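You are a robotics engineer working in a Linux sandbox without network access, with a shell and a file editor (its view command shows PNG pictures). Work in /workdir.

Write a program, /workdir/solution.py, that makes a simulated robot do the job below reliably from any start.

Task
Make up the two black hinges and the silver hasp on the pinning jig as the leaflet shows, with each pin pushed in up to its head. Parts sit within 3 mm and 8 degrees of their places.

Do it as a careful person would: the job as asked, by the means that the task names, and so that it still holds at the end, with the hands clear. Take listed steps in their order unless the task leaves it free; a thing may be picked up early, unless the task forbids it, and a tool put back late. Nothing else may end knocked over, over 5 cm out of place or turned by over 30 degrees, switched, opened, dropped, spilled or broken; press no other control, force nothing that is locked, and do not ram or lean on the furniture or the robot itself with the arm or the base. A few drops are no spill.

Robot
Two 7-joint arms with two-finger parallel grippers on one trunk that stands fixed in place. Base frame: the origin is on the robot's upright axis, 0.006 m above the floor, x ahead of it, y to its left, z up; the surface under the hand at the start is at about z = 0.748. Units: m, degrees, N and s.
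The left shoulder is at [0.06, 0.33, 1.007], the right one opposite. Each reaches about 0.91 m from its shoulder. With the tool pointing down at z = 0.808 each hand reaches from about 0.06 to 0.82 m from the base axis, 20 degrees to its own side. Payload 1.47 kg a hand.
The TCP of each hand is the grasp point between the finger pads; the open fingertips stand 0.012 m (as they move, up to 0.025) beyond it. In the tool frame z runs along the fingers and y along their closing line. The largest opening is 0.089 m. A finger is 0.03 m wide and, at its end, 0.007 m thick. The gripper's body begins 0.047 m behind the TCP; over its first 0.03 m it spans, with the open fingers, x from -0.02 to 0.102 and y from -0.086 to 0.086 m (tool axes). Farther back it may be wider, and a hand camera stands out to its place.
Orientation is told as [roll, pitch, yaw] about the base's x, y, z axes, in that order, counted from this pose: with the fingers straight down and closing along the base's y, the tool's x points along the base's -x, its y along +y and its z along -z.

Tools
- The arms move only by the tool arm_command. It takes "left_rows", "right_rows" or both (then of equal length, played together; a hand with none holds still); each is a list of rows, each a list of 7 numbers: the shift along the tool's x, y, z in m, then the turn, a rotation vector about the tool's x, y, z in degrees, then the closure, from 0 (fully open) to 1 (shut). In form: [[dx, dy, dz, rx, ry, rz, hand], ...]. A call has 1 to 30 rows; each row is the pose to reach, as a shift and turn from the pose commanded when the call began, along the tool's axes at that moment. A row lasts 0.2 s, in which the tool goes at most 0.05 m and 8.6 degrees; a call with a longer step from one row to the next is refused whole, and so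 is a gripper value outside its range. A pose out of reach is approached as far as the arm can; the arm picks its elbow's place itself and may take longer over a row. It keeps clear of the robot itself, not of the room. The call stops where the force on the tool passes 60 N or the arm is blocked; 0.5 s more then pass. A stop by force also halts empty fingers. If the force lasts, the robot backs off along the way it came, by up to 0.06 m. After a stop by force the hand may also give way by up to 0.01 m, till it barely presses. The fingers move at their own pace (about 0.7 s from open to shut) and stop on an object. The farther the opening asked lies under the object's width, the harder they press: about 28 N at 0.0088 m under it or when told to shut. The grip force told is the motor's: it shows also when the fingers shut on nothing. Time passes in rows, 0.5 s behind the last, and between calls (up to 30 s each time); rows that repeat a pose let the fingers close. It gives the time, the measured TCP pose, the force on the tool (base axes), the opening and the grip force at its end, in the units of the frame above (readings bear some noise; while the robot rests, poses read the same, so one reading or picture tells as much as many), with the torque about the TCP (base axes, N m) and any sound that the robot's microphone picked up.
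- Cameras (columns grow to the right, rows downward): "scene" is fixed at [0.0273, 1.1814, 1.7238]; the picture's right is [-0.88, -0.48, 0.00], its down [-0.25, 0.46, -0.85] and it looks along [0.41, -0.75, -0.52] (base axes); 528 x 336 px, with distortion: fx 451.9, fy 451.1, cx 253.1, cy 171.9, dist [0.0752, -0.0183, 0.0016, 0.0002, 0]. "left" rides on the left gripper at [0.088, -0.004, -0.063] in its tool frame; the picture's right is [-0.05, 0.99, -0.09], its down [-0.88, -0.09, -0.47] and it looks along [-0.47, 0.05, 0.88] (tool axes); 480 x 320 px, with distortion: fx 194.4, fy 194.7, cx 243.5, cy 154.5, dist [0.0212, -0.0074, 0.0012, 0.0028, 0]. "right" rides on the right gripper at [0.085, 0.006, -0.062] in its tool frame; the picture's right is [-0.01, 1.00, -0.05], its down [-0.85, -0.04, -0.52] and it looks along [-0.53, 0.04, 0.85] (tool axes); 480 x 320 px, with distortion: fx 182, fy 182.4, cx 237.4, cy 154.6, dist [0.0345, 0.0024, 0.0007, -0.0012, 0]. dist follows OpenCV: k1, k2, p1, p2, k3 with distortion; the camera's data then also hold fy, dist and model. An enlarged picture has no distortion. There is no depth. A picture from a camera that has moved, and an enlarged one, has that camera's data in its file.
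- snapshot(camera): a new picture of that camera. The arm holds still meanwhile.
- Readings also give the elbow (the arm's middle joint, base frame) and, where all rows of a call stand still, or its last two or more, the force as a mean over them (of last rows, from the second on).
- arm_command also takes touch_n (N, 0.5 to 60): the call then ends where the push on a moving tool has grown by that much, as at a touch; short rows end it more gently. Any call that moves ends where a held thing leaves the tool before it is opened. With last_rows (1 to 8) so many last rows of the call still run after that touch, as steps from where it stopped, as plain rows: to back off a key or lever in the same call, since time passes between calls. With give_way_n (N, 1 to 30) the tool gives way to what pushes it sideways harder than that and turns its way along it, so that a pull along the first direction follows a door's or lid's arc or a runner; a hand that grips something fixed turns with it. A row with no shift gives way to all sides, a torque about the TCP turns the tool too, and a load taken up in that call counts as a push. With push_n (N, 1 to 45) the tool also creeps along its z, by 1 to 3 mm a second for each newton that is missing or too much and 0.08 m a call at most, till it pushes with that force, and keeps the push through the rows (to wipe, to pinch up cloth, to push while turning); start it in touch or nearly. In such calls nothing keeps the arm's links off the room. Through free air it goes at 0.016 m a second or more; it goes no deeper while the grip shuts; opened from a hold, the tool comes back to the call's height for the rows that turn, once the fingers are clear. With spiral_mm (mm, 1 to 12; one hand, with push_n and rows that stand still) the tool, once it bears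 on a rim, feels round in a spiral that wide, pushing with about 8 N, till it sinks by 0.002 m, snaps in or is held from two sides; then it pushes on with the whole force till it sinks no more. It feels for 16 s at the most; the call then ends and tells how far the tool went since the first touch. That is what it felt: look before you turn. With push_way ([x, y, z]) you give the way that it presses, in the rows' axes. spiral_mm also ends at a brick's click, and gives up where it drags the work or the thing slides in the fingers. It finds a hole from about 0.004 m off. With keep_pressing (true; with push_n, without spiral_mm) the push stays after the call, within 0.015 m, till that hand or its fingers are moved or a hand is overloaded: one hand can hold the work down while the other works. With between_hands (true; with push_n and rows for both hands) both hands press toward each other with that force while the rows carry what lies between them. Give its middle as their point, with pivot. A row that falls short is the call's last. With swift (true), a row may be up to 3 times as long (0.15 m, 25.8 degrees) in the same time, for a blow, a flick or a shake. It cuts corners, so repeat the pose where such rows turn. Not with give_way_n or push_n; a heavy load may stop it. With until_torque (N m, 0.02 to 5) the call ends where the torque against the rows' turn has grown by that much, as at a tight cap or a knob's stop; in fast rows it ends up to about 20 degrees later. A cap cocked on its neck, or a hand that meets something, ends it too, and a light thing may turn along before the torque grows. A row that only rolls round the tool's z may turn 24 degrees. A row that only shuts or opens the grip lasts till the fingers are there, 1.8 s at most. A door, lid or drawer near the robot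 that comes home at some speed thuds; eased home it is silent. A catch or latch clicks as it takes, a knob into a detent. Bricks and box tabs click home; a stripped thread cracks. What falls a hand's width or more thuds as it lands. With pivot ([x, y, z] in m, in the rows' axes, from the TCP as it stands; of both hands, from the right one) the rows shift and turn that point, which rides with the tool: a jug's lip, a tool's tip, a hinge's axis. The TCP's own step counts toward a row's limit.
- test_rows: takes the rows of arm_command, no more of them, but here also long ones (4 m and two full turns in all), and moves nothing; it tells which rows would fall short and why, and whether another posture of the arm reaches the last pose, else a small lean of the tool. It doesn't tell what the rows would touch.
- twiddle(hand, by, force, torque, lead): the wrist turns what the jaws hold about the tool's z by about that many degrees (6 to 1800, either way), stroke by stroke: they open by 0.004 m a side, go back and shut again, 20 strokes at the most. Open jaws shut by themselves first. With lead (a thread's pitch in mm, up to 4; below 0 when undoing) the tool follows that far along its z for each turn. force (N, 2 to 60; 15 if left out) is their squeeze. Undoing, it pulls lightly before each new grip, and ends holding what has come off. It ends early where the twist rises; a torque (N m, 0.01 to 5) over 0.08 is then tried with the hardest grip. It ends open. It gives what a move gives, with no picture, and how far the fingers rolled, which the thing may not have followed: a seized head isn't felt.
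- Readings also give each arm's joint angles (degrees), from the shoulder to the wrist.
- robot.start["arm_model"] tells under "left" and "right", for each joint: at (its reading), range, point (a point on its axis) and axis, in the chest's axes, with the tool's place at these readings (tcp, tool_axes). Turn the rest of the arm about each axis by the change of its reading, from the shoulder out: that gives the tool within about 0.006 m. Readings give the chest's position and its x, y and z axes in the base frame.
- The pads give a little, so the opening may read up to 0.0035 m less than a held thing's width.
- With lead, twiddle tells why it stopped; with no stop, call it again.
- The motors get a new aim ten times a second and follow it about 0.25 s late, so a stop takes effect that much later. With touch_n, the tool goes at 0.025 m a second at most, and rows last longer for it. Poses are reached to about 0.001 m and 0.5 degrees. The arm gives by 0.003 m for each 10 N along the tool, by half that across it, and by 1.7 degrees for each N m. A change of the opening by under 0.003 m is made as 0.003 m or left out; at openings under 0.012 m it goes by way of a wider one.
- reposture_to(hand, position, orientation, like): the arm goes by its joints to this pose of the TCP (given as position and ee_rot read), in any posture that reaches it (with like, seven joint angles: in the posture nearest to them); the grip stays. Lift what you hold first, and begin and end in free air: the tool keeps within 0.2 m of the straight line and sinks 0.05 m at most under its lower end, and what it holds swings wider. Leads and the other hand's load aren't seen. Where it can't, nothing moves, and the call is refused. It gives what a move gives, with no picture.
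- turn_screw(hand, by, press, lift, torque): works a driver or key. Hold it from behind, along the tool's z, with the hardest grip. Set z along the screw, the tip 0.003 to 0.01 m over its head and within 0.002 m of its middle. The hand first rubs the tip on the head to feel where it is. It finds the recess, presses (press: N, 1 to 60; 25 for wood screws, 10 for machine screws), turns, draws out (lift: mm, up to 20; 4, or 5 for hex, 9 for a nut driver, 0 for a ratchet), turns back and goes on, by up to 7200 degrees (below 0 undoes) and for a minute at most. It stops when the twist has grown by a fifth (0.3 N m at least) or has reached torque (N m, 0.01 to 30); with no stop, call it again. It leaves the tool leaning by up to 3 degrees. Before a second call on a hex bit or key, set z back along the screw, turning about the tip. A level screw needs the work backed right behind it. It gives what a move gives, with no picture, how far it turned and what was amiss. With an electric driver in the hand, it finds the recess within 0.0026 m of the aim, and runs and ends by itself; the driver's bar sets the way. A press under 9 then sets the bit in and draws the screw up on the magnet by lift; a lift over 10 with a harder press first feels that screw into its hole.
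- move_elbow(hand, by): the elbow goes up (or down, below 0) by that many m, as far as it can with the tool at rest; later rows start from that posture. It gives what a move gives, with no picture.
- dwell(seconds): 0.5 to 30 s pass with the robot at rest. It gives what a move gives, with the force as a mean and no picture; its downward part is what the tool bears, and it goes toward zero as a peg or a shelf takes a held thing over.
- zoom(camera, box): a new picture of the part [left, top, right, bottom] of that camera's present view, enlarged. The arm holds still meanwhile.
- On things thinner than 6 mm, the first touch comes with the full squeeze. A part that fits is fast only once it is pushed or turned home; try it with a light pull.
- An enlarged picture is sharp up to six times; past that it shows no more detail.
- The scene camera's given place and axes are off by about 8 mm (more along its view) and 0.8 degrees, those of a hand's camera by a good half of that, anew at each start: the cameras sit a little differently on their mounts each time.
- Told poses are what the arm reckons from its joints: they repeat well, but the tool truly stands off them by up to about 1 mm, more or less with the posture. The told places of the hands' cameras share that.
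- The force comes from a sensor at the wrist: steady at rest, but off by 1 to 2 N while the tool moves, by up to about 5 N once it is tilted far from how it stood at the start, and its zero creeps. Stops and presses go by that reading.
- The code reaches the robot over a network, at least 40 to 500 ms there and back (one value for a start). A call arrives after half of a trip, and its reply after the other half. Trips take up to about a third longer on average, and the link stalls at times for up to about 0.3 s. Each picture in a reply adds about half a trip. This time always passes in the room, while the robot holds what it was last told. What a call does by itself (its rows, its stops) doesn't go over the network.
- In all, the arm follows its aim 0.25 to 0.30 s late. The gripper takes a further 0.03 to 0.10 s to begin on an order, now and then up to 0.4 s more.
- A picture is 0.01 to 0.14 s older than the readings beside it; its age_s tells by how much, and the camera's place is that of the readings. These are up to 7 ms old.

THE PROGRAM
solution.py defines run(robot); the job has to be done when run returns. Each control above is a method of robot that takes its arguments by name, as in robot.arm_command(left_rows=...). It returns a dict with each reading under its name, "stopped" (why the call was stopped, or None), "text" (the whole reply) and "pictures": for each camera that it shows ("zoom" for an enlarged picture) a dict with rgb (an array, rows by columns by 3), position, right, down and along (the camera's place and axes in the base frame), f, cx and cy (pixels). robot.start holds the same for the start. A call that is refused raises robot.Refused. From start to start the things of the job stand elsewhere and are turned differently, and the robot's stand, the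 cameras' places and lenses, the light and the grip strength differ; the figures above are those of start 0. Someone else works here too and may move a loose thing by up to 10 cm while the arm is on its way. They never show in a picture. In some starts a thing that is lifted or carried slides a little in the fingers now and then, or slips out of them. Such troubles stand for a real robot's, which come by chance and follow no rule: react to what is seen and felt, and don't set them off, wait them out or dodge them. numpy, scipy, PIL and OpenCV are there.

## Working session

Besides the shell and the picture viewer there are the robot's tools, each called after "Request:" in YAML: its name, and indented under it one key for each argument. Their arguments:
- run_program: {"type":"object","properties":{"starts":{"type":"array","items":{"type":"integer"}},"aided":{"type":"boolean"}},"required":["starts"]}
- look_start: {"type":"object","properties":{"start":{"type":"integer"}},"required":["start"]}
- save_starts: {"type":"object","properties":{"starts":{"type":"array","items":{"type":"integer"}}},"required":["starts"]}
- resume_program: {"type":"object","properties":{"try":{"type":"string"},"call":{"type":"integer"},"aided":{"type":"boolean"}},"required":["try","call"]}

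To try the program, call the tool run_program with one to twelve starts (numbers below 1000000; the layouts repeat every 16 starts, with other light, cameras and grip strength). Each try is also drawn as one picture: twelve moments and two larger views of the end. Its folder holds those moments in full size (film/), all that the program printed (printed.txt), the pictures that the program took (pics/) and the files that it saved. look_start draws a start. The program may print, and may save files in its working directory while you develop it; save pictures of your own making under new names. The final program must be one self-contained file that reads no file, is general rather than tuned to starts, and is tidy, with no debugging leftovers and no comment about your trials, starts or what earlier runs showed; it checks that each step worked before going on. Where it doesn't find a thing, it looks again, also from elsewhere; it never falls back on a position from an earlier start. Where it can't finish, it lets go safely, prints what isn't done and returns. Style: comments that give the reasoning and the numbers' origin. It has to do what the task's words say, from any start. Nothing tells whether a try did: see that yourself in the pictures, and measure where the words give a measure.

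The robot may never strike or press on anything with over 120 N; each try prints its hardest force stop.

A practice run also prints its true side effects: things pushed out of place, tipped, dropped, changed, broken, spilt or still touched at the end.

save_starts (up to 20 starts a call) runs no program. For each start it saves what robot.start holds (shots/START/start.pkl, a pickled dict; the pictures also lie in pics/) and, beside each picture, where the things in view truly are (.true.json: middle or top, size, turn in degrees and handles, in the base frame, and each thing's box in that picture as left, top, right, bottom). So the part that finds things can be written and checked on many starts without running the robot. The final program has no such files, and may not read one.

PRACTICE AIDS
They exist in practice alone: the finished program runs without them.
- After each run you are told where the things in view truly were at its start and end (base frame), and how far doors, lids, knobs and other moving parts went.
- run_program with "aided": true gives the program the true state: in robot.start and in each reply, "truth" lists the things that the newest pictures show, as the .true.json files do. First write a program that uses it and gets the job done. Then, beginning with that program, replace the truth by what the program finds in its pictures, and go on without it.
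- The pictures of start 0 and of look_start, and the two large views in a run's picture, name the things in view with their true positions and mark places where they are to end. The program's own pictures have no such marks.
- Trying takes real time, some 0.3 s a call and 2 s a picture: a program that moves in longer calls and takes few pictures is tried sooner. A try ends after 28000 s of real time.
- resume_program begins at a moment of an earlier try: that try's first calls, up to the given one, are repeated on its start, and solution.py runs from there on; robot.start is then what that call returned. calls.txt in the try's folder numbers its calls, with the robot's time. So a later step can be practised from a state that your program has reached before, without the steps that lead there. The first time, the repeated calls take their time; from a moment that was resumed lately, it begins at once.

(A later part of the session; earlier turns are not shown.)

```bash
cd /workdir; ls -R runs | head -60; cut -c1-300 runs/002_start0/printed.txt | head -90; cat runs/002_start0/calls.txt | cut -c1-200
```

```text
runs:
002_start0

runs/002_start0:
calls.txt
film
film.png
pics
printed.txt
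solution.py

runs/002_start0/film:
00_0s.png
01_0s.png
02_0s.png
03_8s.png
04_8s.png
05_8s.png
06_8s.png
07_8s.png
08_8s.png
09_8s.png
10_8s.png
11_8s.png

runs/002_start0/pics:
000_left.json
000_left.png
000_right.json
000_right.png
000_scene.json
000_scene.png
003_right.json
003_right.png
004_zoom.json
004_zoom.png
005_zoom.json
005_zoom.png
008_right.json
008_right.png
009_zoom.json
009_zoom.png
010_zoom.json
010_zoom.png
[{'name': 'outer hinge leaf', 'centre': [0.67, 0.193, 0.776], 'size': [0.052, 0.055, 0.013], 'yaw': -136.0, 'tilt': 0, 'foot_top_z': [0.77, 0.782]}, {'name': 'inner hinge leaf', 'centre': [0.617, -0.156, 0.775], 'size': [0.052, 0.055, 0.013], 'yaw': -155.0, 'tilt': 0, 'foot_top_z': [0.769, 0.781]}, 
move left [0.35 0.4  1.08] [0.3497, 0.3995, 1.08] [0.0, 0.0, -0.1] None
move right [ 0.62 -0.08  1.  ] [0.6199, -0.0794, 1.0006] [-0.1, -40.2, -0.2] None
t: 4.5
left_position: [0.3495, 0.3995, 1.08]
left_ee_rot: [0.0, 0.0, -0.1]
left_force: [-0.1, 0.2, 0.0]
left_torque: [-0.02, -0.01, 0.0]
left_width: 0.0889
left_grip_force: 0.0
left_joint angles: [53.9, -54.0, -39.4, 127.2, -31.3, 98.3, -156.9]
left_elbow: [-0.039, 0.5218, 1.2121]
right_position: [0.6199, -0.0794, 1.0006]
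right_ee_rot: [-0.1, -40.2, -0.2]
right_force: [-1.5, 0.6, 0.1]
right_torque: [-0.07, -0.17, -0.04]
right_width: 0.0889
right_grip_force: 0.0
right_joint angles: [49.9, 7.5, -24.3, 117.3, -37.4, 23.6, -122.6]
right_elbow: [0.1318, -0.2781, 1.291]
right joints allow a turn about the tool's z of: [360.0, -50.0]
chest position: [-0.0001, -0.0001, 1.0069]
chest axes: [[1.0, 0.0, 0.0001], [0.0, 1.0, 0.0], [-0.0001, 0.0, 1.0]]
dict_keys(['stopped', 'text', 't', 'left_position', 'left_ee_rot', 'left_force', 'left_torque', 'left_width', 'left_grip_force', 'left_joint angles', 'left_elbow', 'right_position', 'right_ee_rot', 'right_force', 'right_torque', 'right_width', 'right_grip_force', 'right_joint angles', 'right_elbow',
taken
dict_keys(['stopped', 'text', 'taken', 'truth', 'pictures'])
2.02 times; it has an f, cx and cy of its own
{'position': array([ 0.5156, -0.0739,  0.9919]), 'right': array([-0.0219,  0.9988,  0.0448]), 'down': array([ 0.3113, -0.0357,  0.9497]), 'along': array([ 0.9501,  0.0347, -0.3102]), 'f': 368.3, 'cx': 234.3, 'cy': 228.5, 'age_s': 0.018, 'rgb': (320, 480, 3)}
2.39 times; it has an f, cx and cy of its own
{'position': array([0.0273, 1.1814, 1.7238]), 'right': array([-0.8771, -0.4804,  0.    ]), 'down': array([-0.251 ,  0.4583, -0.8526]), 'along': array([ 0.4096, -0.7478, -0.5225]), 'f': 1081.0, 'cx': 354.3, 'cy': 219.6, 'age_s': 0.066, 'rgb': (335, 528, 3)}
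move right [ 0.7  -0.08  0.95] [0.6899, -0.0799, 0.9564] [0.1, 3.7, 0.0] None
[{'name': 'outer hinge leaf', 'centre': [0.67, 0.193, 0.776], 'size': [0.052, 0.055, 0.013], 'yaw': -136.0, 'tilt': 0, 'foot_top_z': [0.77, 0.782]}, {'name': 'inner hinge leaf', 'centre': [0.617, -0.156, 0.775], 'size': [0.052, 0.055, 0.013], 'yaw': -155.0, 'tilt': 0, 'foot_top_z': [0.769, 0.781]}, 
1 2.6 s arm_command
2 4.5 s arm_command
3 4.6 s snapshot
4 4.8 s zoom
5 5.0 s zoom
6 7.7 s arm_command
7 7.8 s snapshot
8 8.0 s zoom
9 8.2 s zoom
```

View /workdir/runs/002_start0/film.png

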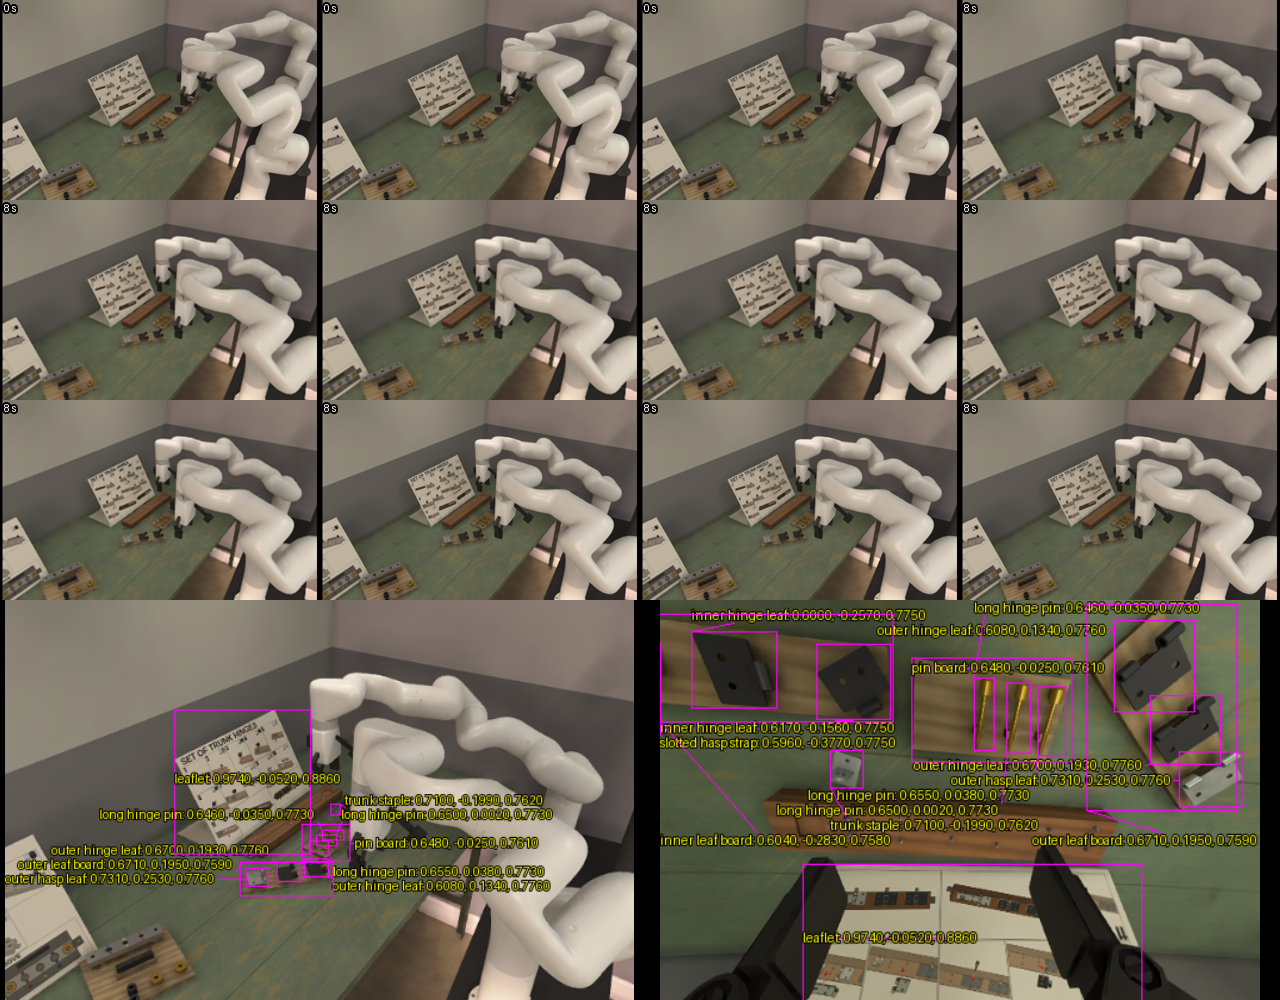

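```bash
cd /workdir; cat > src/mont.py <<'EOF'
import sys,numpy as np
from PIL import Image
# usage: mont.py out cols scale rot files...
out,cols,scale,rot=sys.argv[1],int(sys.argv[2]),float(sys.argv[3]),int(sys.argv[4])
ims=[Image.open(f).convert('RGB').rotate(rot,expand=True) for f in sys.argv[5:]]
ims=[i.resize((int(i.width*scale),int(i.height*scale)),Image.LANCZOS) for i in ims]
w=max(i.width for i in ims);h=max(i.height for i in ims)
rows=(len(ims)+cols-1)//cols
M=Image.new('RGB',(w*cols,h*rows))
for k,i in enumerate(ims): M.paste(i,((k%cols)*w,(k//cols)*h))
M.save(out)
EOF
P=runs/002_start0/pics; python3 src/mont.py w/a.png 2 2 180 $P/004_zoom.png $P/008_right.png $P/009_zoom.png $P/010_zoom.png
```

```text
(no output)
```

View /workdir/w/a.png

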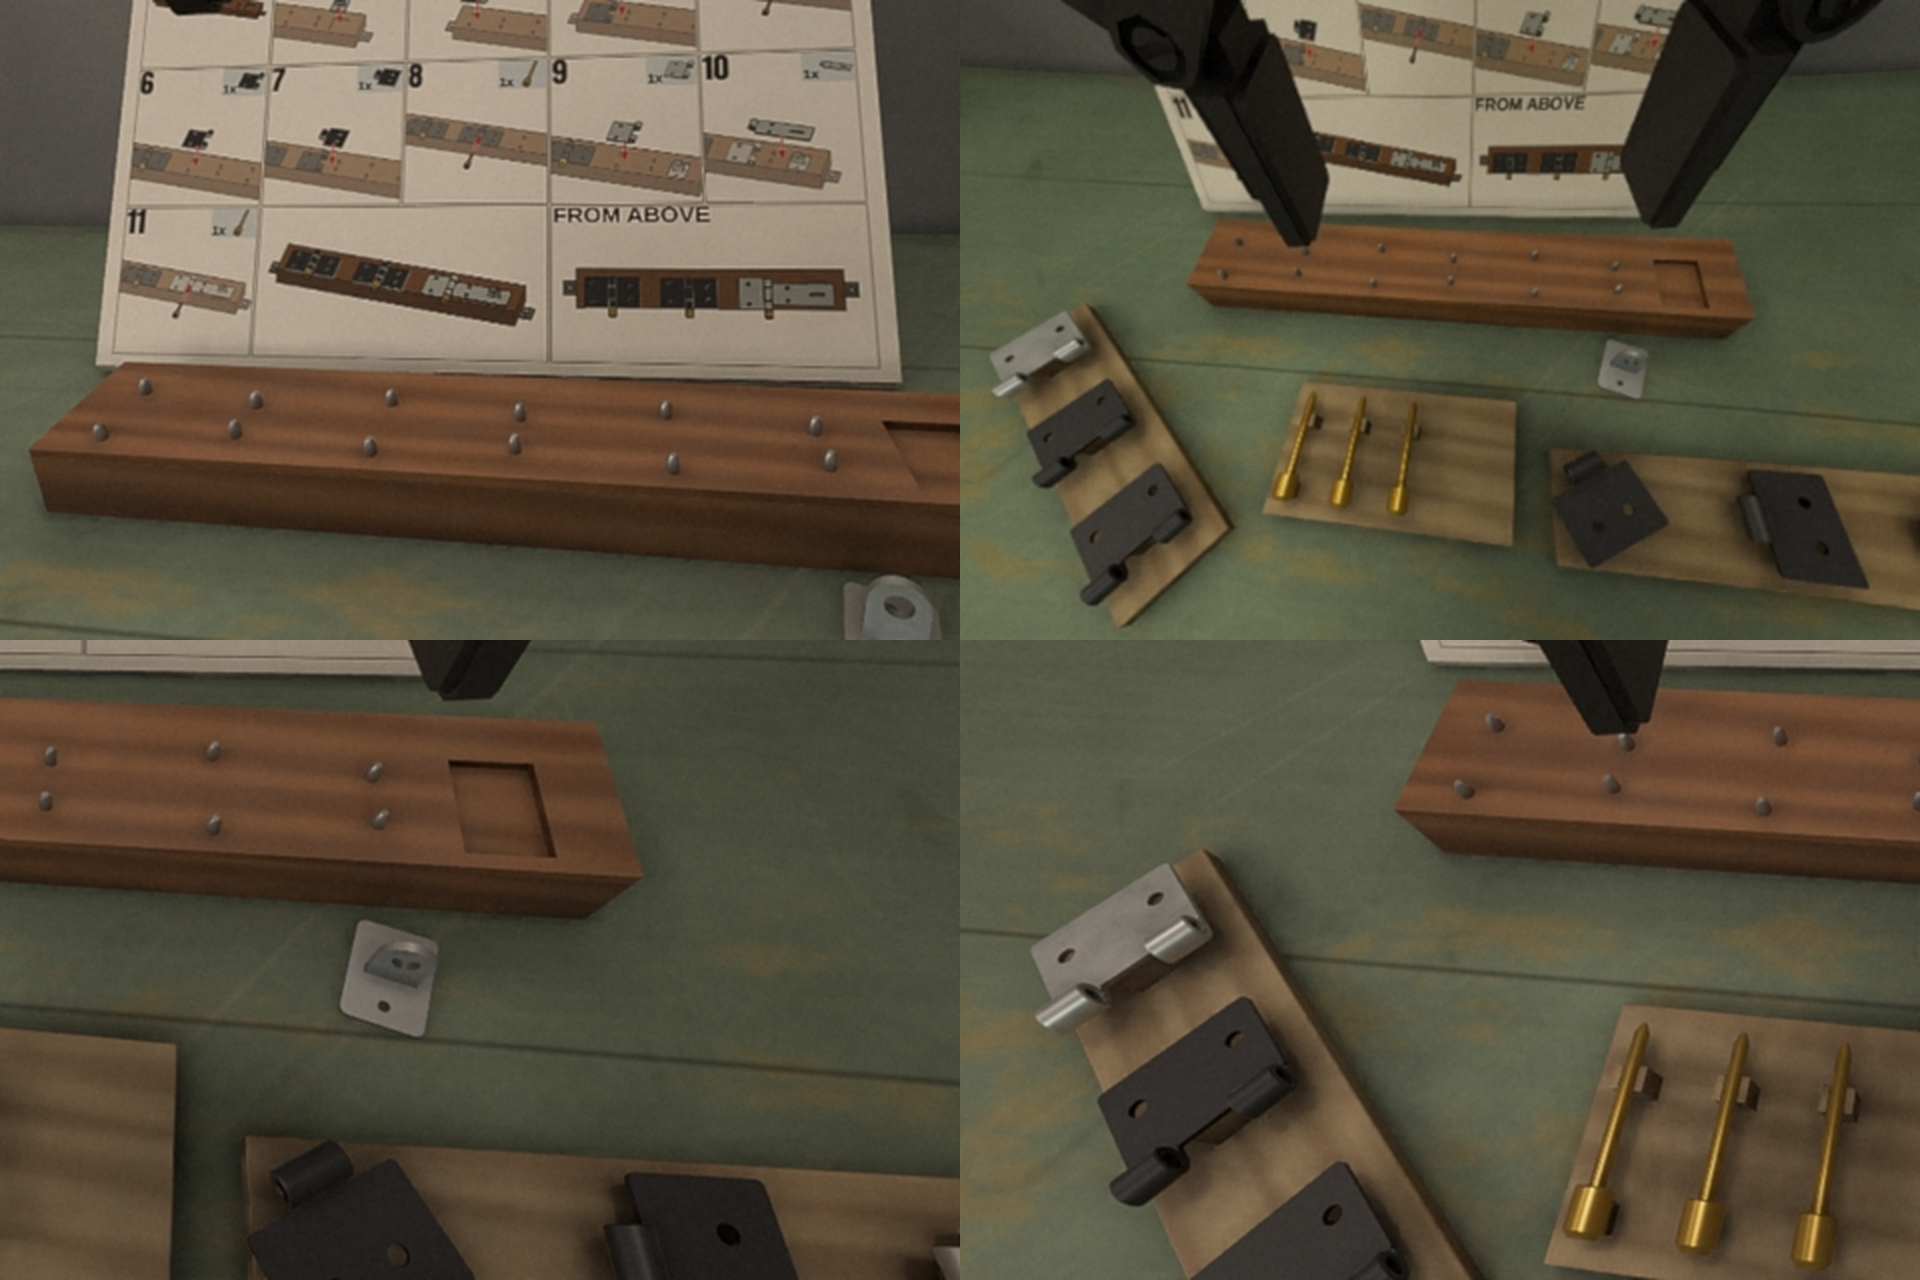

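```bash
cd /workdir; cat > src/base1.py <<'EOF'
import numpy as np, cv2, pickle
from scipy.spatial.transform import Rotation as Rot
DOWN = np.diag([-1.0, 1.0, -1.0])
LOG=open('log.txt','w')
def log(*a):
    print(*a,file=LOG); LOG.flush()
def rv(v): return Rot.from_rotvec(v, degrees=True).as_matrix()
def vec(R): return Rot.from_matrix(R).as_rotvec(degrees=True)
def rot_of(rpy):
    return Rot.from_euler('xyz', rpy, degrees=True).as_matrix() @ DOWN
def tool(az, tilt=0.0, roll=0.0):
    """camera side towards azimuth az; fingers leaning towards that side by tilt"""
    return rv([0,0,az]) @ np.diag([1.,-1,-1]) @ rv([0,tilt,0]) @ rv([roll,0,0])
def split(R):
    z=R[:,2]; ax=np.cross([0,0,-1.],z); n=np.linalg.norm(ax)
    lean=ax/n*np.degrees(np.arctan2(n,-z[2])) if n>1e-9 else np.zeros(3)
    x=(rv(lean).T@R)[:,0]
    return lean, np.degrees(np.arctan2(x[1],x[0]))
def join(lean,az): return rv(lean)@tool(az)
def wrap(a): return (a+180)%360-180
SHOTS=[]
class Arm:
    def __init__(s, robot, name):
        s.robot, s.name = robot, name
        s.side=1 if name=='left' else -1
        s.g = 0.0
        s.read(robot.start)
    def read(s,r):
        s.last=r; n=s.name
        s.p=np.array(r[n+'_position']); s.R=rot_of(r[n+'_ee_rot']); s.q=np.array(r[n+'_joint angles']); s.F=np.array(r[n+'_force']); s.w=r[n+'_width']; s.T=np.array(r[n+'_torque'])
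    def bearing(s,p): return np.degrees(np.arctan2(p[1]-0.33*s.side,p[0]-0.06))
    def rows(s,rows,**kw):
        r=s.robot.arm_command(**{s.name+'_rows': [[float(x) for x in r] for r in rows]}, **kw); s.read(r); s.g=rows[-1][6]
        return r
    def move(s, p=None, R=None, g=None, step=0.04, turn=8.0, hold=0, **kw):
        p = s.p if p is None else np.array(p, float); R = s.R if R is None else R; g = s.g if g is None else g
        l0,a0=split(s.R); l1,a1=split(R)
        ref=s.bearing(s.p)+s.side*s.q[6]
        a0=ref+wrap(a0-ref); b=s.bearing(p)
        a1=a0+wrap(a1-a0) if abs(wrap(a1-a0))<10 else b+wrap(a1-b)
        n=max(1,int(np.ceil(max(np.linalg.norm(p-s.p)/step,(abs(a1-a0)+np.linalg.norm(l1-l0))/turn))))
        path=[(s.p+(p-s.p)*t, join(l0+(l1-l0)*t,a0+(a1-a0)*t)) for t in np.arange(1,n+1)/n]+[(p,R)]*hold
        for i in range(0,len(path),30):
            r=s.rows([[*(s.R.T@(pp-s.p)),*vec(s.R.T@RR),g] for pp,RR in path[i:i+30]],**kw)
            if r['stopped']: break
        log('move', s.name, np.round(p,4), 'err mm',np.round((s.p-p)*1000,1), np.round(vec(s.R@R.T),1), 'q',s.q, 'F',s.F,'w',s.w, r['stopped'])
        return r
    def grip(s,g,n=2):
        r=s.rows([[0,0,0,0,0,0,g]]*n); log('grip',g,s.w,r[s.name+'_grip_force'],s.F,s.p); return r
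    def shot(s,tag,box=None):
        r=s.robot.snapshot(camera=s.name) if box is None else s.robot.zoom(camera=s.name,box=[int(b) for b in box])
        pic=dict(list(r['pictures'].values())[0]); pic.update(tag=tag,hand=s.name,p=s.p,R=s.R,w=s.w,q=s.q,truth=r.get('truth'))
        SHOTS.append(pic); return pic
    def cam(s):
        c=s.robot.start['pictures'][s.name]; R0=rot_of(s.robot.start[s.name+'_ee_rot']); p0=np.array(s.robot.start[s.name+'_position'])
        return R0.T@(c['position']-p0), R0.T@np.array([c['right'],c['down'],c['along']]).T, c
    def zoom_at(s,tag,X,half):
        t,C,c=s.cam(); v=C.T@(s.R.T@(np.array(X)-s.p)-t)
        u=c['f']*v[:2]/v[2]+[c['cx'],c['cy']]; h=np.clip(c['f']*half/v[2],27,160)
        u=np.clip(u,[1.5*h,h],[480-1.5*h,320-h])
        return s.shot(tag,[u[0]-1.5*h,u[1]-h,u[0]+1.5*h,u[1]+h])
    def look(s,tag,X,R,d,half):
        t,C,c=s.cam()
        s.move(np.array(X)-R@(t+C[:,2]*d),R,hold=3)
        return s.zoom_at(tag,X,half)
def dump(): pickle.dump(SHOTS,open('shots.pkl','wb'))
EOF
cat src/base1.py > solution.py; cat >> solution.py <<'EOF'
def run(robot):
    a = Arm(robot,'right'); l=Arm(robot,'left')
    T=robot.start['truth']
    z=min(t['foot_top_z'][0] for t in T)
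    try:
        l.move([0.40,0.35,z+0.33]); a.move([0.40,-0.35,z+0.33])
        l.move([0.58,0.22,z+0.30],tool(0,30),hold=3); l.shot('survey')
        l.move([0.45,0.40,z+0.30])
        a.move([0.58,-0.25,z+0.30],tool(0,30),hold=3); p=a.shot('survey')
        L=[t for s in SHOTS for t in s['truth'] if t['name']=='leaflet']
        log(L)
        c=np.array(L[0]['centre'])
        a.look('leaflet',c+[0,0,0.0],tool(0,75),0.40,0.16)
        a.look('jig',[c[0]-0.19,c[1],z+0.03],tool(0,35),0.28,0.17)
    finally:
        dump()
EOF
```

```text
(no output)
```

Request:
run_program:
  starts: [0,1,2,3,4,5,6,7]
  aided: true

```text
start 0: the program crashed; ended at 19 s after 7 calls; force stops 0; side effects: none; picture: runs/003_start0/film.png
truly, at the start (base frame, m): outer hinge leaf middle [0.67, 0.193, 0.776], turned -136.0 degrees; inner hinge leaf middle [0.617, -0.156, 0.775], turned -155.0 degrees; long hinge pin middle [0.655, 0.038, 0.773], turned -97.0 degrees; outer hinge leaf middle [0.608, 0.134, 0.776], turned -136.0 degrees; inner hinge leaf middle [0.606, -0.257, 0.775], turned -95.0 degrees; long hinge pin middle [0.65, 0.002, 0.773], turned -97.0 degrees; outer hasp leaf middle [0.731, 0.253, 0.776], turned -136.0 degrees; slotted hasp strap middle [0.596, -0.377, 0.775], turned -95.0 degrees; long hinge pin middle [0.646, -0.035, 0.773], turned -97.0 degrees; trunk staple middle [0.71, -0.199, 0.762], turned -113.0 degrees; inner leaf board middle [0.604, -0.283, 0.758], turned -95.0 degrees; pin board middle [0.648, -0.025, 0.761], turned -97.0 degrees; outer leaf board middle [0.671, 0.195, 0.759], turned -136.0 degrees
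truly, at the end (base frame, m): outer hinge leaf middle [0.67, 0.193, 0.776], turned -136.0 degrees; inner hinge leaf middle [0.617, -0.156, 0.775], turned -155.0 degrees; long hinge pin middle [0.655, 0.038, 0.773], turned -97.0 degrees; outer hinge leaf middle [0.608, 0.134, 0.776], turned -136.0 degrees; inner hinge leaf middle [0.606, -0.257, 0.775], turned -95.0 degrees; long hinge pin middle [0.65, 0.002, 0.773], turned -97.0 degrees; outer hasp leaf middle [0.731, 0.253, 0.776], turned -136.0 degrees; slotted hasp strap middle [0.596, -0.377, 0.775], turned -95.0 degrees; long hinge pin middle [0.646, -0.035, 0.773], turned -97.0 degrees; trunk staple middle [0.71, -0.199, 0.762], turned -113.0 degrees; inner leaf board middle [0.604, -0.283, 0.758], turned -95.0 degrees; pin board middle [0.648, -0.025, 0.761], turned -97.0 degrees; outer leaf board middle [0.671, 0.195, 0.759], turned -136.0 degrees; large thumb nut middle [0.706, 0.593, 0.765], turned -116.0 degrees
Traceback (most recent call last):
  File "solution.py", line 78, in run
    c=np.array(L[0]['centre'])
               ~^^^
IndexError: list index out of range

start 1: the program ran to its end; ended at 26 s after 11 calls; force stops 0; side effects: none; picture: runs/003_start1/film.png
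truly, at the start (base frame, m): outer hinge leaf middle [0.568, 0.228, 0.854], turned -111.0 degrees; inner hinge leaf middle [0.509, -0.164, 0.854], turned -74.0 degrees; long hinge pin middle [0.647, 0.086, 0.85], turned -110.0 degrees; outer hinge leaf middle [0.546, 0.139, 0.854], turned 159.0 degrees; inner hinge leaf middle [0.534, -0.252, 0.854], turned -74.0 degrees; long hinge pin middle [0.632, 0.046, 0.85], turned -110.0 degrees; outer hasp leaf middle [0.599, 0.312, 0.854], turned -111.0 degrees; slotted hasp strap middle [0.567, -0.369, 0.854], turned -74.0 degrees; long hinge pin middle [0.618, 0.005, 0.85], turned -110.0 degrees; trunk staple middle [0.666, -0.265, 0.837], turned -16.0 degrees; inner leaf board middle [0.541, -0.277, 0.835], turned -74.0 degrees; pin board middle [0.623, 0.015, 0.837], turned -110.0 degrees; outer leaf board middle [0.568, 0.23, 0.836], turned -111.0 degrees
truly, at the end (base frame, m): outer hinge leaf middle [0.568, 0.228, 0.854], turned -111.0 degrees; inner hinge leaf middle [0.509, -0.164, 0.854], turned -74.0 degrees; long hinge pin middle [0.647, 0.086, 0.85], turned -110.0 degrees; outer hinge leaf middle [0.546, 0.139, 0.854], turned 159.0 degrees; inner hinge leaf middle [0.534, -0.252, 0.854], turned -74.0 degrees; long hinge pin middle [0.632, 0.046, 0.85], turned -110.0 degrees; outer hasp leaf middle [0.599, 0.312, 0.854], turned -111.0 degrees; slotted hasp strap middle [0.567, -0.369, 0.854], turned -74.0 degrees; long hinge pin middle [0.618, 0.005, 0.85], turned -110.0 degrees; trunk staple middle [0.666, -0.265, 0.837], turned -16.0 degrees; pin board middle [0.623, 0.015, 0.837], turned -110.0 degrees; inner leaf board middle [0.541, -0.277, 0.835], turned -74.0 degrees; leaflet middle [0.927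, -0.138, 0.976], turned -99.0 degrees; outer leaf board middle [0.568, 0.23, 0.836], turned -111.0 degrees; large thumb nut middle [0.575, 0.673, 0.842], turned -148.0 degrees; guide plate middle [0.719, 0.602, 0.851], turned 32.0 degrees

start 2: the program crashed; ended at 23 s after 7 calls; force stops 0; side effects: none; picture: runs/003_start2/film.png
truly, at the start (base frame, m): outer hinge leaf middle [0.562, -0.491, 0.856], turned -111.0 degrees; inner hinge leaf middle [0.667, 0.15, 0.855], turned -88.0 degrees; long hinge pin middle [0.623, -0.149, 0.853], turned -89.0 degrees; outer hinge leaf middle [0.529, -0.578, 0.856], turned -111.0 degrees; inner hinge leaf middle [0.67, 0.066, 0.855], turned -88.0 degrees; long hinge pin middle [0.624, -0.192, 0.853], turned -89.0 degrees; outer hasp leaf middle [0.595, -0.405, 0.856], turned -111.0 degrees; slotted hasp strap middle [0.673, -0.046, 0.855], turned -88.0 degrees; long hinge pin middle [0.625, -0.234, 0.853], turned -89.0 degrees; trunk staple middle [0.673, -0.563, 0.84], turned -71.0 degrees; outer leaf board middle [0.563, -0.489, 0.839], turned -111.0 degrees; pin board middle [0.626, -0.223, 0.84], turned -89.0 degrees; inner leaf board middle [0.67, 0.042, 0.838], turned -88.0 degrees
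truly, at the end (base frame, m): outer hinge leaf middle [0.562, -0.491, 0.856], turned -111.0 degrees; inner hinge leaf middle [0.667, 0.15, 0.855], turned -88.0 degrees; long hinge pin middle [0.623, -0.149, 0.853], turned -89.0 degrees; outer hinge leaf middle [0.529, -0.578, 0.856], turned -111.0 degrees; inner hinge leaf middle [0.67, 0.066, 0.855], turned -88.0 degrees; long hinge pin middle [0.624, -0.192, 0.853], turned -89.0 degrees; outer hasp leaf middle [0.595, -0.405, 0.856], turned -111.0 degrees; slotted hasp strap middle [0.673, -0.046, 0.855], turned -88.0 degrees; long hinge pin middle [0.625, -0.234, 0.853], turned -89.0 degrees; trunk staple middle [0.673, -0.563, 0.84], turned -71.0 degrees; pin board middle [0.626, -0.223, 0.84], turned -89.0 degrees; large thumb nut middle [0.612, 0.384, 0.845], turned -115.0 degrees; large thumb nut middle [0.636, 0.435, 0.845], turned -115.0 degrees; spacer sleeve middle [0.658, 0.484, 0.848], turned -115.0 degrees; back stop middle [0.705, 0.431, 0.854], turned -115.0 degrees; outer leaf board middle [0.563, -0.489, 0.839], turned -111.0 degrees
Traceback (most recent call last):
  File "solution.py", line 78, in run
    c=np.array(L[0]['centre'])
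               ~^^^
IndexError: list index out of range

start 3: the program crashed; ended at 21 s after 7 calls; force stops 0; side effects: none; picture: runs/003_start3/film.png
truly, at the start (base frame, m): outer hinge leaf middle [0.751, 0.209, 0.702], turned -102.0 degrees; inner hinge leaf middle [0.65, -0.156, 0.704], turned 103.0 degrees; long hinge pin middle [0.55, -0.343, 0.701], turned 100.0 degrees; outer hinge leaf middle [0.734, 0.128, 0.702], turned -102.0 degrees; inner hinge leaf middle [0.634, -0.087, 0.704], turned 103.0 degrees; long hinge pin middle [0.544, -0.309, 0.701], turned 100.0 degrees; outer hasp leaf middle [0.768, 0.291, 0.702], turned -102.0 degrees; slotted hasp strap middle [0.613, 0.006, 0.704], turned 103.0 degrees; long hinge pin middle [0.538, -0.274, 0.701], turned 100.0 degrees; trunk staple middle [0.525, 0.047, 0.69], turned -61.0 degrees; pin board middle [0.538, -0.283, 0.69], turned 100.0 degrees; inner leaf board middle [0.63, -0.066, 0.688], turned 103.0 degrees; outer leaf board middle [0.752, 0.211, 0.687], turned -102.0 degrees
truly, at the end (base frame, m): outer hinge leaf middle [0.751, 0.209, 0.702], turned -102.0 degrees; inner hinge leaf middle [0.65, -0.156, 0.704], turned 103.0 degrees; long hinge pin middle [0.55, -0.343, 0.701], turned 100.0 degrees; outer hinge leaf middle [0.734, 0.128, 0.702], turned -102.0 degrees; inner hinge leaf middle [0.634, -0.087, 0.704], turned 103.0 degrees; long hinge pin middle [0.544, -0.309, 0.701], turned 100.0 degrees; outer hasp leaf middle [0.768, 0.291, 0.702], turned -102.0 degrees; slotted hasp strap middle [0.613, 0.006, 0.704], turned 103.0 degrees; long hinge pin middle [0.538, -0.274, 0.701], turned 100.0 degrees; trunk staple middle [0.525, 0.047, 0.69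], turned -61.0 degrees; pin board middle [0.538, -0.283, 0.69], turned 100.0 degrees; inner leaf board middle [0.63, -0.066, 0.688], turned 103.0 degrees; large thumb nut middle [0.703, 0.456, 0.693], turned -115.0 degrees; large thumb nut middle [0.725, 0.501, 0.693], turned -115.0 degrees; spacer sleeve middle [0.745, 0.544, 0.696], turned -115.0 degrees; back stop middle [0.786, 0.496, 0.701], turned -115.0 degrees
Traceback (most recent call last):
  File "solution.py", line 78, in run
    c=np.array(L[0]['centre'])
               ~^^^
IndexError: list index out of range

start 4: the program crashed; ended at 20 s after 7 calls; force stops 0; side effects: none; picture: runs/003_start4/film.png
truly, at the start (base frame, m): outer hinge leaf middle [0.558, 0.119, 0.757], turned -89.0 degrees; inner hinge leaf middle [0.6, -0.251, 0.759], turned -107.0 degrees; long hinge pin middle [0.598, -0.049, 0.756], turned -114.0 degrees; outer hinge leaf middle [0.56, 0.043, 0.757], turned -89.0 degrees; inner hinge leaf middle [0.577, -0.326, 0.759], turned -107.0 degrees; long hinge pin middle [0.584, -0.081, 0.756], turned -114.0 degrees; outer hasp leaf middle [0.557, 0.194, 0.757], turned -89.0 degrees; slotted hasp strap middle [0.548, -0.425, 0.759], turned -107.0 degrees; long hinge pin middle [0.57, -0.113, 0.756], turned -114.0 degrees; trunk staple middle [0.688, 0.008, 0.744], turned 36.0 degrees; outer leaf board middle [0.558, 0.12, 0.742], turned -89.0 degrees; pin board middle [0.575, -0.105, 0.745], turned -114.0 degrees; inner leaf board middle [0.571, -0.347, 0.743], turned -107.0 degrees
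truly, at the end (base frame, m): outer hinge leaf middle [0.558, 0.119, 0.757], turned -89.0 degrees; inner hinge leaf middle [0.6, -0.251, 0.759], turned -107.0 degrees; long hinge pin middle [0.598, -0.049, 0.756], turned -114.0 degrees; outer hinge leaf middle [0.56, 0.043, 0.757], turned -89.0 degrees; inner hinge leaf middle [0.577, -0.326, 0.759], turned -107.0 degrees; long hinge pin middle [0.584, -0.081, 0.756], turned -114.0 degrees; outer hasp leaf middle [0.557, 0.194, 0.757], turned -89.0 degrees; slotted hasp strap middle [0.548, -0.425, 0.759], turned -107.0 degrees; long hinge pin middle [0.57, -0.113, 0.756], turned -114.0 degrees; trunk staple middle [0.688, 0.008, 0.744], turned 36.0 degrees; inner leaf board middle [0.571, -0.347, 0.743], turned -107.0 degrees; pin board middle [0.575, -0.105, 0.745], turned -114.0 degrees; spacer sleeve middle [0.637, 0.44, 0.751], turned -46.0 degrees; large thumb nut middle [0.671, 0.405, 0.749], turned -46.0 degrees; back stop middle [0.696, 0.462, 0.757], turned -46.0 degrees; large thumb nut middle [0.706, 0.37, 0.749], turned -46.0 degrees
Traceback (most recent call last):
  File "solution.py", line 78, in run
    c=np.array(L[0]['centre'])
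               ~^^^
IndexError: list index out of range

start 5: the program crashed; ended at 18 s after 7 calls; force stops 0; side effects: none; picture: runs/003_start5/film.png
truly, at the start (base frame, m): outer hinge leaf middle [0.595, 0.101, 0.765], turned -117.0 degrees; inner hinge leaf middle [0.664, -0.347, 0.762], turned -77.0 degrees; long hinge pin middle [0.649, -0.075, 0.761], turned -78.0 degrees; outer hinge leaf middle [0.555, 0.02, 0.765], turned -117.0 degrees; inner hinge leaf middle [0.683, -0.431, 0.762], turned -77.0 degrees; long hinge pin middle [0.658, -0.115, 0.761], turned -78.0 degrees; outer hasp leaf middle [0.629, 0.17, 0.765], turned 86.0 degrees; slotted hasp strap middle [0.709, -0.544, 0.762], turned -77.0 degrees; long hinge pin middle [0.667, -0.156, 0.761], turned -78.0 degrees; trunk staple middle [0.718, 0.104, 0.747], turned 143.0 degrees; outer leaf board middle [0.596, 0.102, 0.746], turned -117.0 degrees
truly, at the end (base frame, m): outer hinge leaf middle [0.595, 0.101, 0.765], turned -117.0 degrees; inner hinge leaf middle [0.664, -0.347, 0.762], turned -77.0 degrees; long hinge pin middle [0.649, -0.075, 0.761], turned -78.0 degrees; outer hinge leaf middle [0.555, 0.02, 0.765], turned -117.0 degrees; inner hinge leaf middle [0.683, -0.431, 0.762], turned -77.0 degrees; long hinge pin middle [0.658, -0.115, 0.761], turned -78.0 degrees; outer hasp leaf middle [0.629, 0.17, 0.765], turned 86.0 degrees; slotted hasp strap middle [0.709, -0.544, 0.762], turned -77.0 degrees; long hinge pin middle [0.667, -0.156, 0.761], turned -78.0 degrees; trunk staple middle [0.718, 0.104, 0.747], turned 143.0 degrees; pin board middle [0.666, -0.145, 0.748], turned -78.0 degrees; large thumb nut middle [0.61, 0.528, 0.752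], turned -56.0 degrees; large thumb nut middle [0.642, 0.48, 0.752], turned -56.0 degrees; spacer sleeve middle [0.579, 0.574, 0.755], turned -56.0 degrees; inner leaf board middle [0.689, -0.456, 0.745], turned -77.0 degrees; back stop middle [0.65, 0.586, 0.761], turned -56.0 degrees
Traceback (most recent call last):
  File "solution.py", line 78, in run
    c=np.array(L[0]['centre'])
               ~^^^
IndexError: list index out of range

start 6: the program ran to its end; ended at 28 s after 11 calls; force stops 0; side effects: none; picture: runs/003_start6/film.png
truly, at the start (base frame, m): outer hinge leaf middle [0.641, 0.228, 0.748], turned -146.0 degrees; inner hinge leaf middle [0.583, -0.262, 0.748], turned -87.0 degrees; long hinge pin middle [0.557, -0.014, 0.749], turned -58.0 degrees; outer hinge leaf middle [0.578, 0.185, 0.748], turned -146.0 degrees; inner hinge leaf middle [0.587, -0.34, 0.748], turned -87.0 degrees; long hinge pin middle [0.576, -0.045, 0.749], turned -58.0 degrees; outer hasp leaf middle [0.705, 0.27, 0.748], turned -146.0 degrees; slotted hasp strap middle [0.593, -0.443, 0.748], turned -87.0 degrees; long hinge pin middle [0.596, -0.077, 0.749], turned -58.0 degrees; trunk staple middle [0.512, -0.315, 0.735], turned 134.0 degrees; outer leaf board middle [0.643, 0.229, 0.733], turned -146.0 degrees; pin board middle [0.592, -0.068, 0.737], turned -58.0 degrees; inner leaf board middle [0.588, -0.362, 0.733], turned -87.0 degrees; large thumb nut middle [0.633, 0.424, 0.739], turned -107.0 degrees
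truly, at the end (base frame, m): outer hinge leaf middle [0.641, 0.228, 0.748], turned -146.0 degrees; inner hinge leaf middle [0.583, -0.262, 0.748], turned -87.0 degrees; long hinge pin middle [0.557, -0.014, 0.749], turned -58.0 degrees; outer hinge leaf middle [0.578, 0.185, 0.748], turned -146.0 degrees; inner hinge leaf middle [0.587, -0.34, 0.748], turned -87.0 degrees; long hinge pin middle [0.576, -0.045, 0.749], turned -58.0 degrees; outer hasp leaf middle [0.705, 0.27, 0.748], turned -146.0 degrees; slotted hasp strap middle [0.593, -0.443, 0.748], turned -87.0 degrees; long hinge pin middle [0.596, -0.077, 0.749], turned -58.0 degrees; trunk staple middle [0.512, -0.315, 0.735], turned 134.0 degrees; pin board middle [0.592, -0.068, 0.737], turned -58.0 degrees; inner leaf board middle [0.588, -0.362, 0.733], turned -87.0 degrees; leaflet middle [0.849, -0.17, 0.847], turned -99.0 degrees; large thumb nut middle [0.633, 0.424, 0.739], turned -107.0 degrees; large thumb nut middle [0.648, 0.472, 0.739], turned -107.0 degrees; spacer sleeve middle [0.662, 0.519, 0.742], turned -107.0 degrees

start 7: the program crashed; ended at 22 s after 7 calls; force stops 0; side effects: none; picture: runs/003_start7/film.png
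truly, at the start (base frame, m): outer hinge leaf middle [0.599, 0.161, 0.772], turned -100.0 degrees; inner hinge leaf middle [0.674, -0.295, 0.773], turned -65.0 degrees; long hinge pin middle [0.576, -0.068, 0.771], turned -97.0 degrees; outer hinge leaf middle [0.582, 0.071, 0.772], turned -100.0 degrees; inner hinge leaf middle [0.713, -0.38, 0.773], turned -65.0 degrees; long hinge pin middle [0.571, -0.106, 0.771], turned -97.0 degrees; outer hasp leaf middle [0.616, 0.252, 0.772], turned -100.0 degrees; slotted hasp strap middle [0.765, -0.493, 0.773], turned -65.0 degrees; long hinge pin middle [0.567, -0.144, 0.771], turned -97.0 degrees; trunk staple middle [0.458, 0.096, 0.757], turned -154.0 degrees; outer leaf board middle [0.599, 0.163, 0.755], turned -100.0 degrees; pin board middle [0.57, -0.134, 0.758], turned -97.0 degrees
truly, at the end (base frame, m): outer hinge leaf middle [0.599, 0.161, 0.772], turned -100.0 degrees; inner hinge leaf middle [0.674, -0.295, 0.773], turned -65.0 degrees; long hinge pin middle [0.576, -0.068, 0.771], turned -97.0 degrees; outer hinge leaf middle [0.582, 0.071, 0.772], turned -100.0 degrees; inner hinge leaf middle [0.713, -0.38, 0.773], turned -65.0 degrees; long hinge pin middle [0.571, -0.106, 0.771], turned -97.0 degrees; outer hasp leaf middle [0.616, 0.252, 0.772], turned -100.0 degrees; slotted hasp strap middle [0.765, -0.493, 0.773], turned -65.0 degrees; long hinge pin middle [0.567, -0.144, 0.771], turned -97.0 degrees; trunk staple middle [0.458, 0.096, 0.757], turned -154.0 degrees; pin board middle [0.57, -0.134, 0.758], turned -97.0 degrees; large thumb nut middle [0.562, 0.571, 0.761], turned -133.0 degrees; inner leaf board middle [0.724, -0.404, 0.755], turned -65.0 degrees; large thumb nut middle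 [0.6, 0.611, 0.761], turned -133.0 degrees; back stop middle [0.664, 0.585, 0.77], turned -133.0 degrees; guide plate middle [0.714, 0.539, 0.771], turned 47.0 degrees
Traceback (most recent call last):
  File "solution.py", line 78, in run
    c=np.array(L[0]['centre'])
               ~^^^
IndexError: list index out of range
```

```bash
cd /workdir; ls runs/003_start1 runs/003_start1/pics; cat runs/003_start1/log.txt | cut -c1-250; cat runs/003_start2/log.txt | cut -c1-250; python3 src/mont.py w/a.png 3 1.3 0 runs/003_start1/pics/00[1-9]*.png runs/003_start1/pics/01*.png runs/003_start6/pics/*zoom.png
```

```text
runs/003_start1:
calls.txt
film
film.png
log.txt
pics
printed.txt
shots.pkl
solution.py

runs/003_start1/pics:
000_left.json
000_left.png
000_right.json
000_right.png
000_scene.json
000_scene.png
005_left.json
005_left.png
009_right.json
009_right.png
011_zoom.json
011_zoom.png
014_zoom.json
014_zoom.png
move left [0.4   0.35  1.153] err mm [ 0.2  0.4 -0.2] [-0.1  0.1  0. ] q [  35.   -27.9  -26.6  109.1  -12.    96.2 -170.2] F [-0.3  0.2 -0.2] w 0.0887 None
move right [ 0.4   -0.35   1.153] err mm [-1.  -0.3 -0.5] [0.2 0.  0. ] q [  44.4  -30.9  -32.1  109.2  -15.9   97.3 -166. ] F [-0.3  0.4  0. ] w 0.0887 None
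move left [0.58  0.22  1.123] err mm [ 0.2 -0.6  0.6] [ 0.1 -0.  -0.2] q [  8.5 -11.3   5.3 114.6  -8.   47.7  17.6] F [-0.3  0.4  0.1] w 0.0887 None
move left [0.45  0.4   1.123] err mm [ 0.1 -1.1 -0.2] [0. 0. 0.] q [  3.8 -39.6 -12.4 136.1  -4.9  53.   -6.3] F [-0.2  0.2 -0.2] w 0.0887 None
move right [ 0.58  -0.25   1.123] err mm [0.6 0.5 0. ] [-0.3 -0.2 -0. ] q [ 14.5 -12.6  -3.4 116.2  -8.9  47.   15.1] F [ 0.   0.2 -0.1] w 0.0887 None
[{'name': 'leaflet', 'centre': [0.927, -0.138, 0.976], 'size': [0.419, 0.2, 0.306], 'yaw': -99.0, 'tilt': 0, 'foot_top_z': [0.823, 1.129]}]
move right [ 0.6653 -0.1325  1.1394] err mm [-0.2 -0.2  0.1] [ 0.1  0.4 -0.1] q [-1.800e+00 -1.000e-01  2.080e+01  1.131e+02 -1.098e+02  1.950e+01
  1.162e+02] F [0.2 0.4 0.3] w 0.0887 None
move right [ 0.6592 -0.1324  1.0277] err mm [ 1.2  0.3 -0.5] [ 0.2 -0.4 -0.1] q [ -3.8   9.9  25.5 109.  -31.   31.7  42.5] F [ 0.2 -0.1  0.1] w 0.0887 None
move left [0.4   0.35  1.157] err mm [-0.1 -0.1  0.5] [0. 0. 0.] q [  20.7  -25.2  -17.1  108.4   -7.2   95.7 -175.5] F [0.1 0.  0.1] w 0.0888 None
move right [ 0.4   -0.35   1.157] err mm [-0.3  0.3  0.1] [-0.  -0.1 -0.1] q [  75.1  -44.9  -44.   106.3  -31.   106.7 -149. ] F [-0.1 -0.1  0.2] w 0.0888 None
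move left [0.58  0.22  1.127] err mm [-0.2  0.9 -0.9] [ 0.  -0.1  0.3] q [ -3.  -12.   15.6 114.4  -4.6  47.8  15.6] F [ 0.   0.5 -0.2] w 0.0888 None
move left [0.45  0.4   1.127] err mm [0.2 0.4 0.1] [-0.1 -0.  -0.2] q [ -5.  -38.6  -6.1 135.5   2.   53.2 -11.4] F [ 0.1  0.4 -0.3] w 0.0888 None
move right [ 0.58  -0.25   1.127] err mm [ 0.1  0.5 -0.2] [0.1 0.1 0.1] q [ 41.2 -14.3 -27.3 115.  -17.   49.3  20.7] F [-0.8 -0.8 -0.1] w 0.0888 None
[]
```

View /workdir/w/a.png

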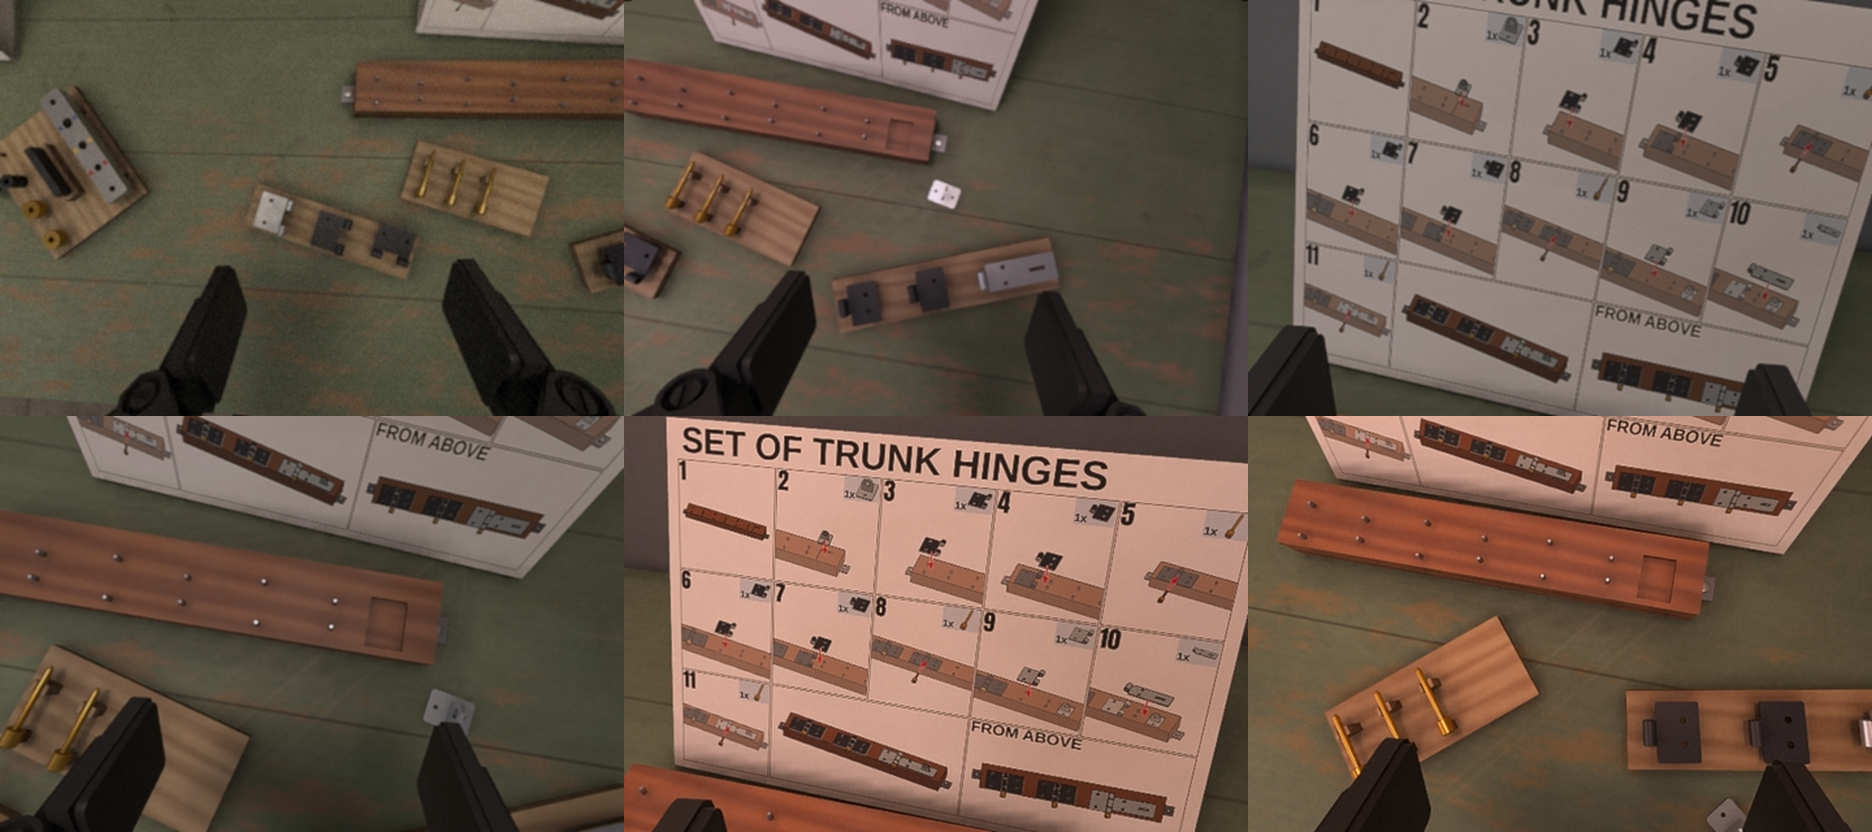

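```bash
cd /workdir; cat src/base1.py > solution.py; cat >> solution.py <<'EOF'
np.set_printoptions(suppress=True,linewidth=200)
def run(robot):
    a = Arm(robot,'right'); l=Arm(robot,'left')
    z=0.748
    try:
        l.move([0.45,0.40,z+0.30],tool(0,30))
        a.move([0.58,-0.25,z+0.30],tool(0,30),hold=3); p=a.shot('survey')
        t,C,c=a.cam()
        for az,tl,d in [(0,30,0.25),(70,25,0.25),(-70,25,0.25),(0,5,0.25),(0,55,0.28),(130,15,0.25)]:
            R=tool(az,tl); a.move(np.array([0.62,-0.2,z])-R@(t+C[:,2]*d),R,hold=3); a.shot('cal')
        for name,X,h in [('inner',[0.606,-0.257,0.775],0.04),('strap',[0.596,-0.377,0.775],0.05),('staple',[0.71,-0.199,0.762],0.03),('pin',[0.646,-0.035,0.773],0.045),('outer',[0.608,0.134,0.776],0.045)]:
            views=[(0,30),(0,65),(80,60)] if name!='outer' else [(45,30),(45,65),(-20,50)]
            if name=='staple': views=[(0,30),(-23,75),(67,65)]
            for az,tl in views:
                a.look(name,X,tool(az,tl),0.17,h); a.shot(name+'_wide')
        for y in [-0.2,-0.08,0.04]:
            for az,tl in [(0,32),(10,70)]:
                a.look('jig',[0.795+0.087*(y+0.05),y,z+0.03],tool(az,tl),0.17,0.06); a.shot('jig_wide')
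        a.look('peg',[0.79,-0.08,z+0.03],tool(10,85),0.2,0.02)
        a.move([0.5,-0.2,z+0.15],tool(0,30))
        for g in [0,0.5,0.7,0.85,1.0]:
            a.grip(g); a.shot('fingers')
        for g,tl in [(1.0,0),(0.85,0),(0.7,0),(0.5,0),(0.25,0),(0.0,0),(0.85,10),(0.85,20),(0.85,30),(0.85,45),(0.85,-15)]:
            a.move([0.48,-0.25,z+0.036],tool(0,tl),g=g,hold=4)
            r=a.move(a.p+[0,0,-0.03],step=0.001,touch_n=3)
            log('TOUCH',g,tl,a.w,a.p,a.F,r['text'].split('chest axes')[1][60:])
            r=robot.dwell(seconds=0.5); a.read(r); log('   after',a.p,a.F)
            a.move(a.p+[0,0,0.02])
        a.move([0.5,-0.08,z+0.2],tool(0,0),g=0.85,hold=3)
        l.look('otherhand',a.p,tool(-90,80),0.24,0.07); SHOTS[-1]['other']=(a.p,a.R); l.shot('otherhand_wide'); SHOTS[-1]['other']=(a.p,a.R)
    finally:
        dump()
EOF
```

```text
(no output)
```

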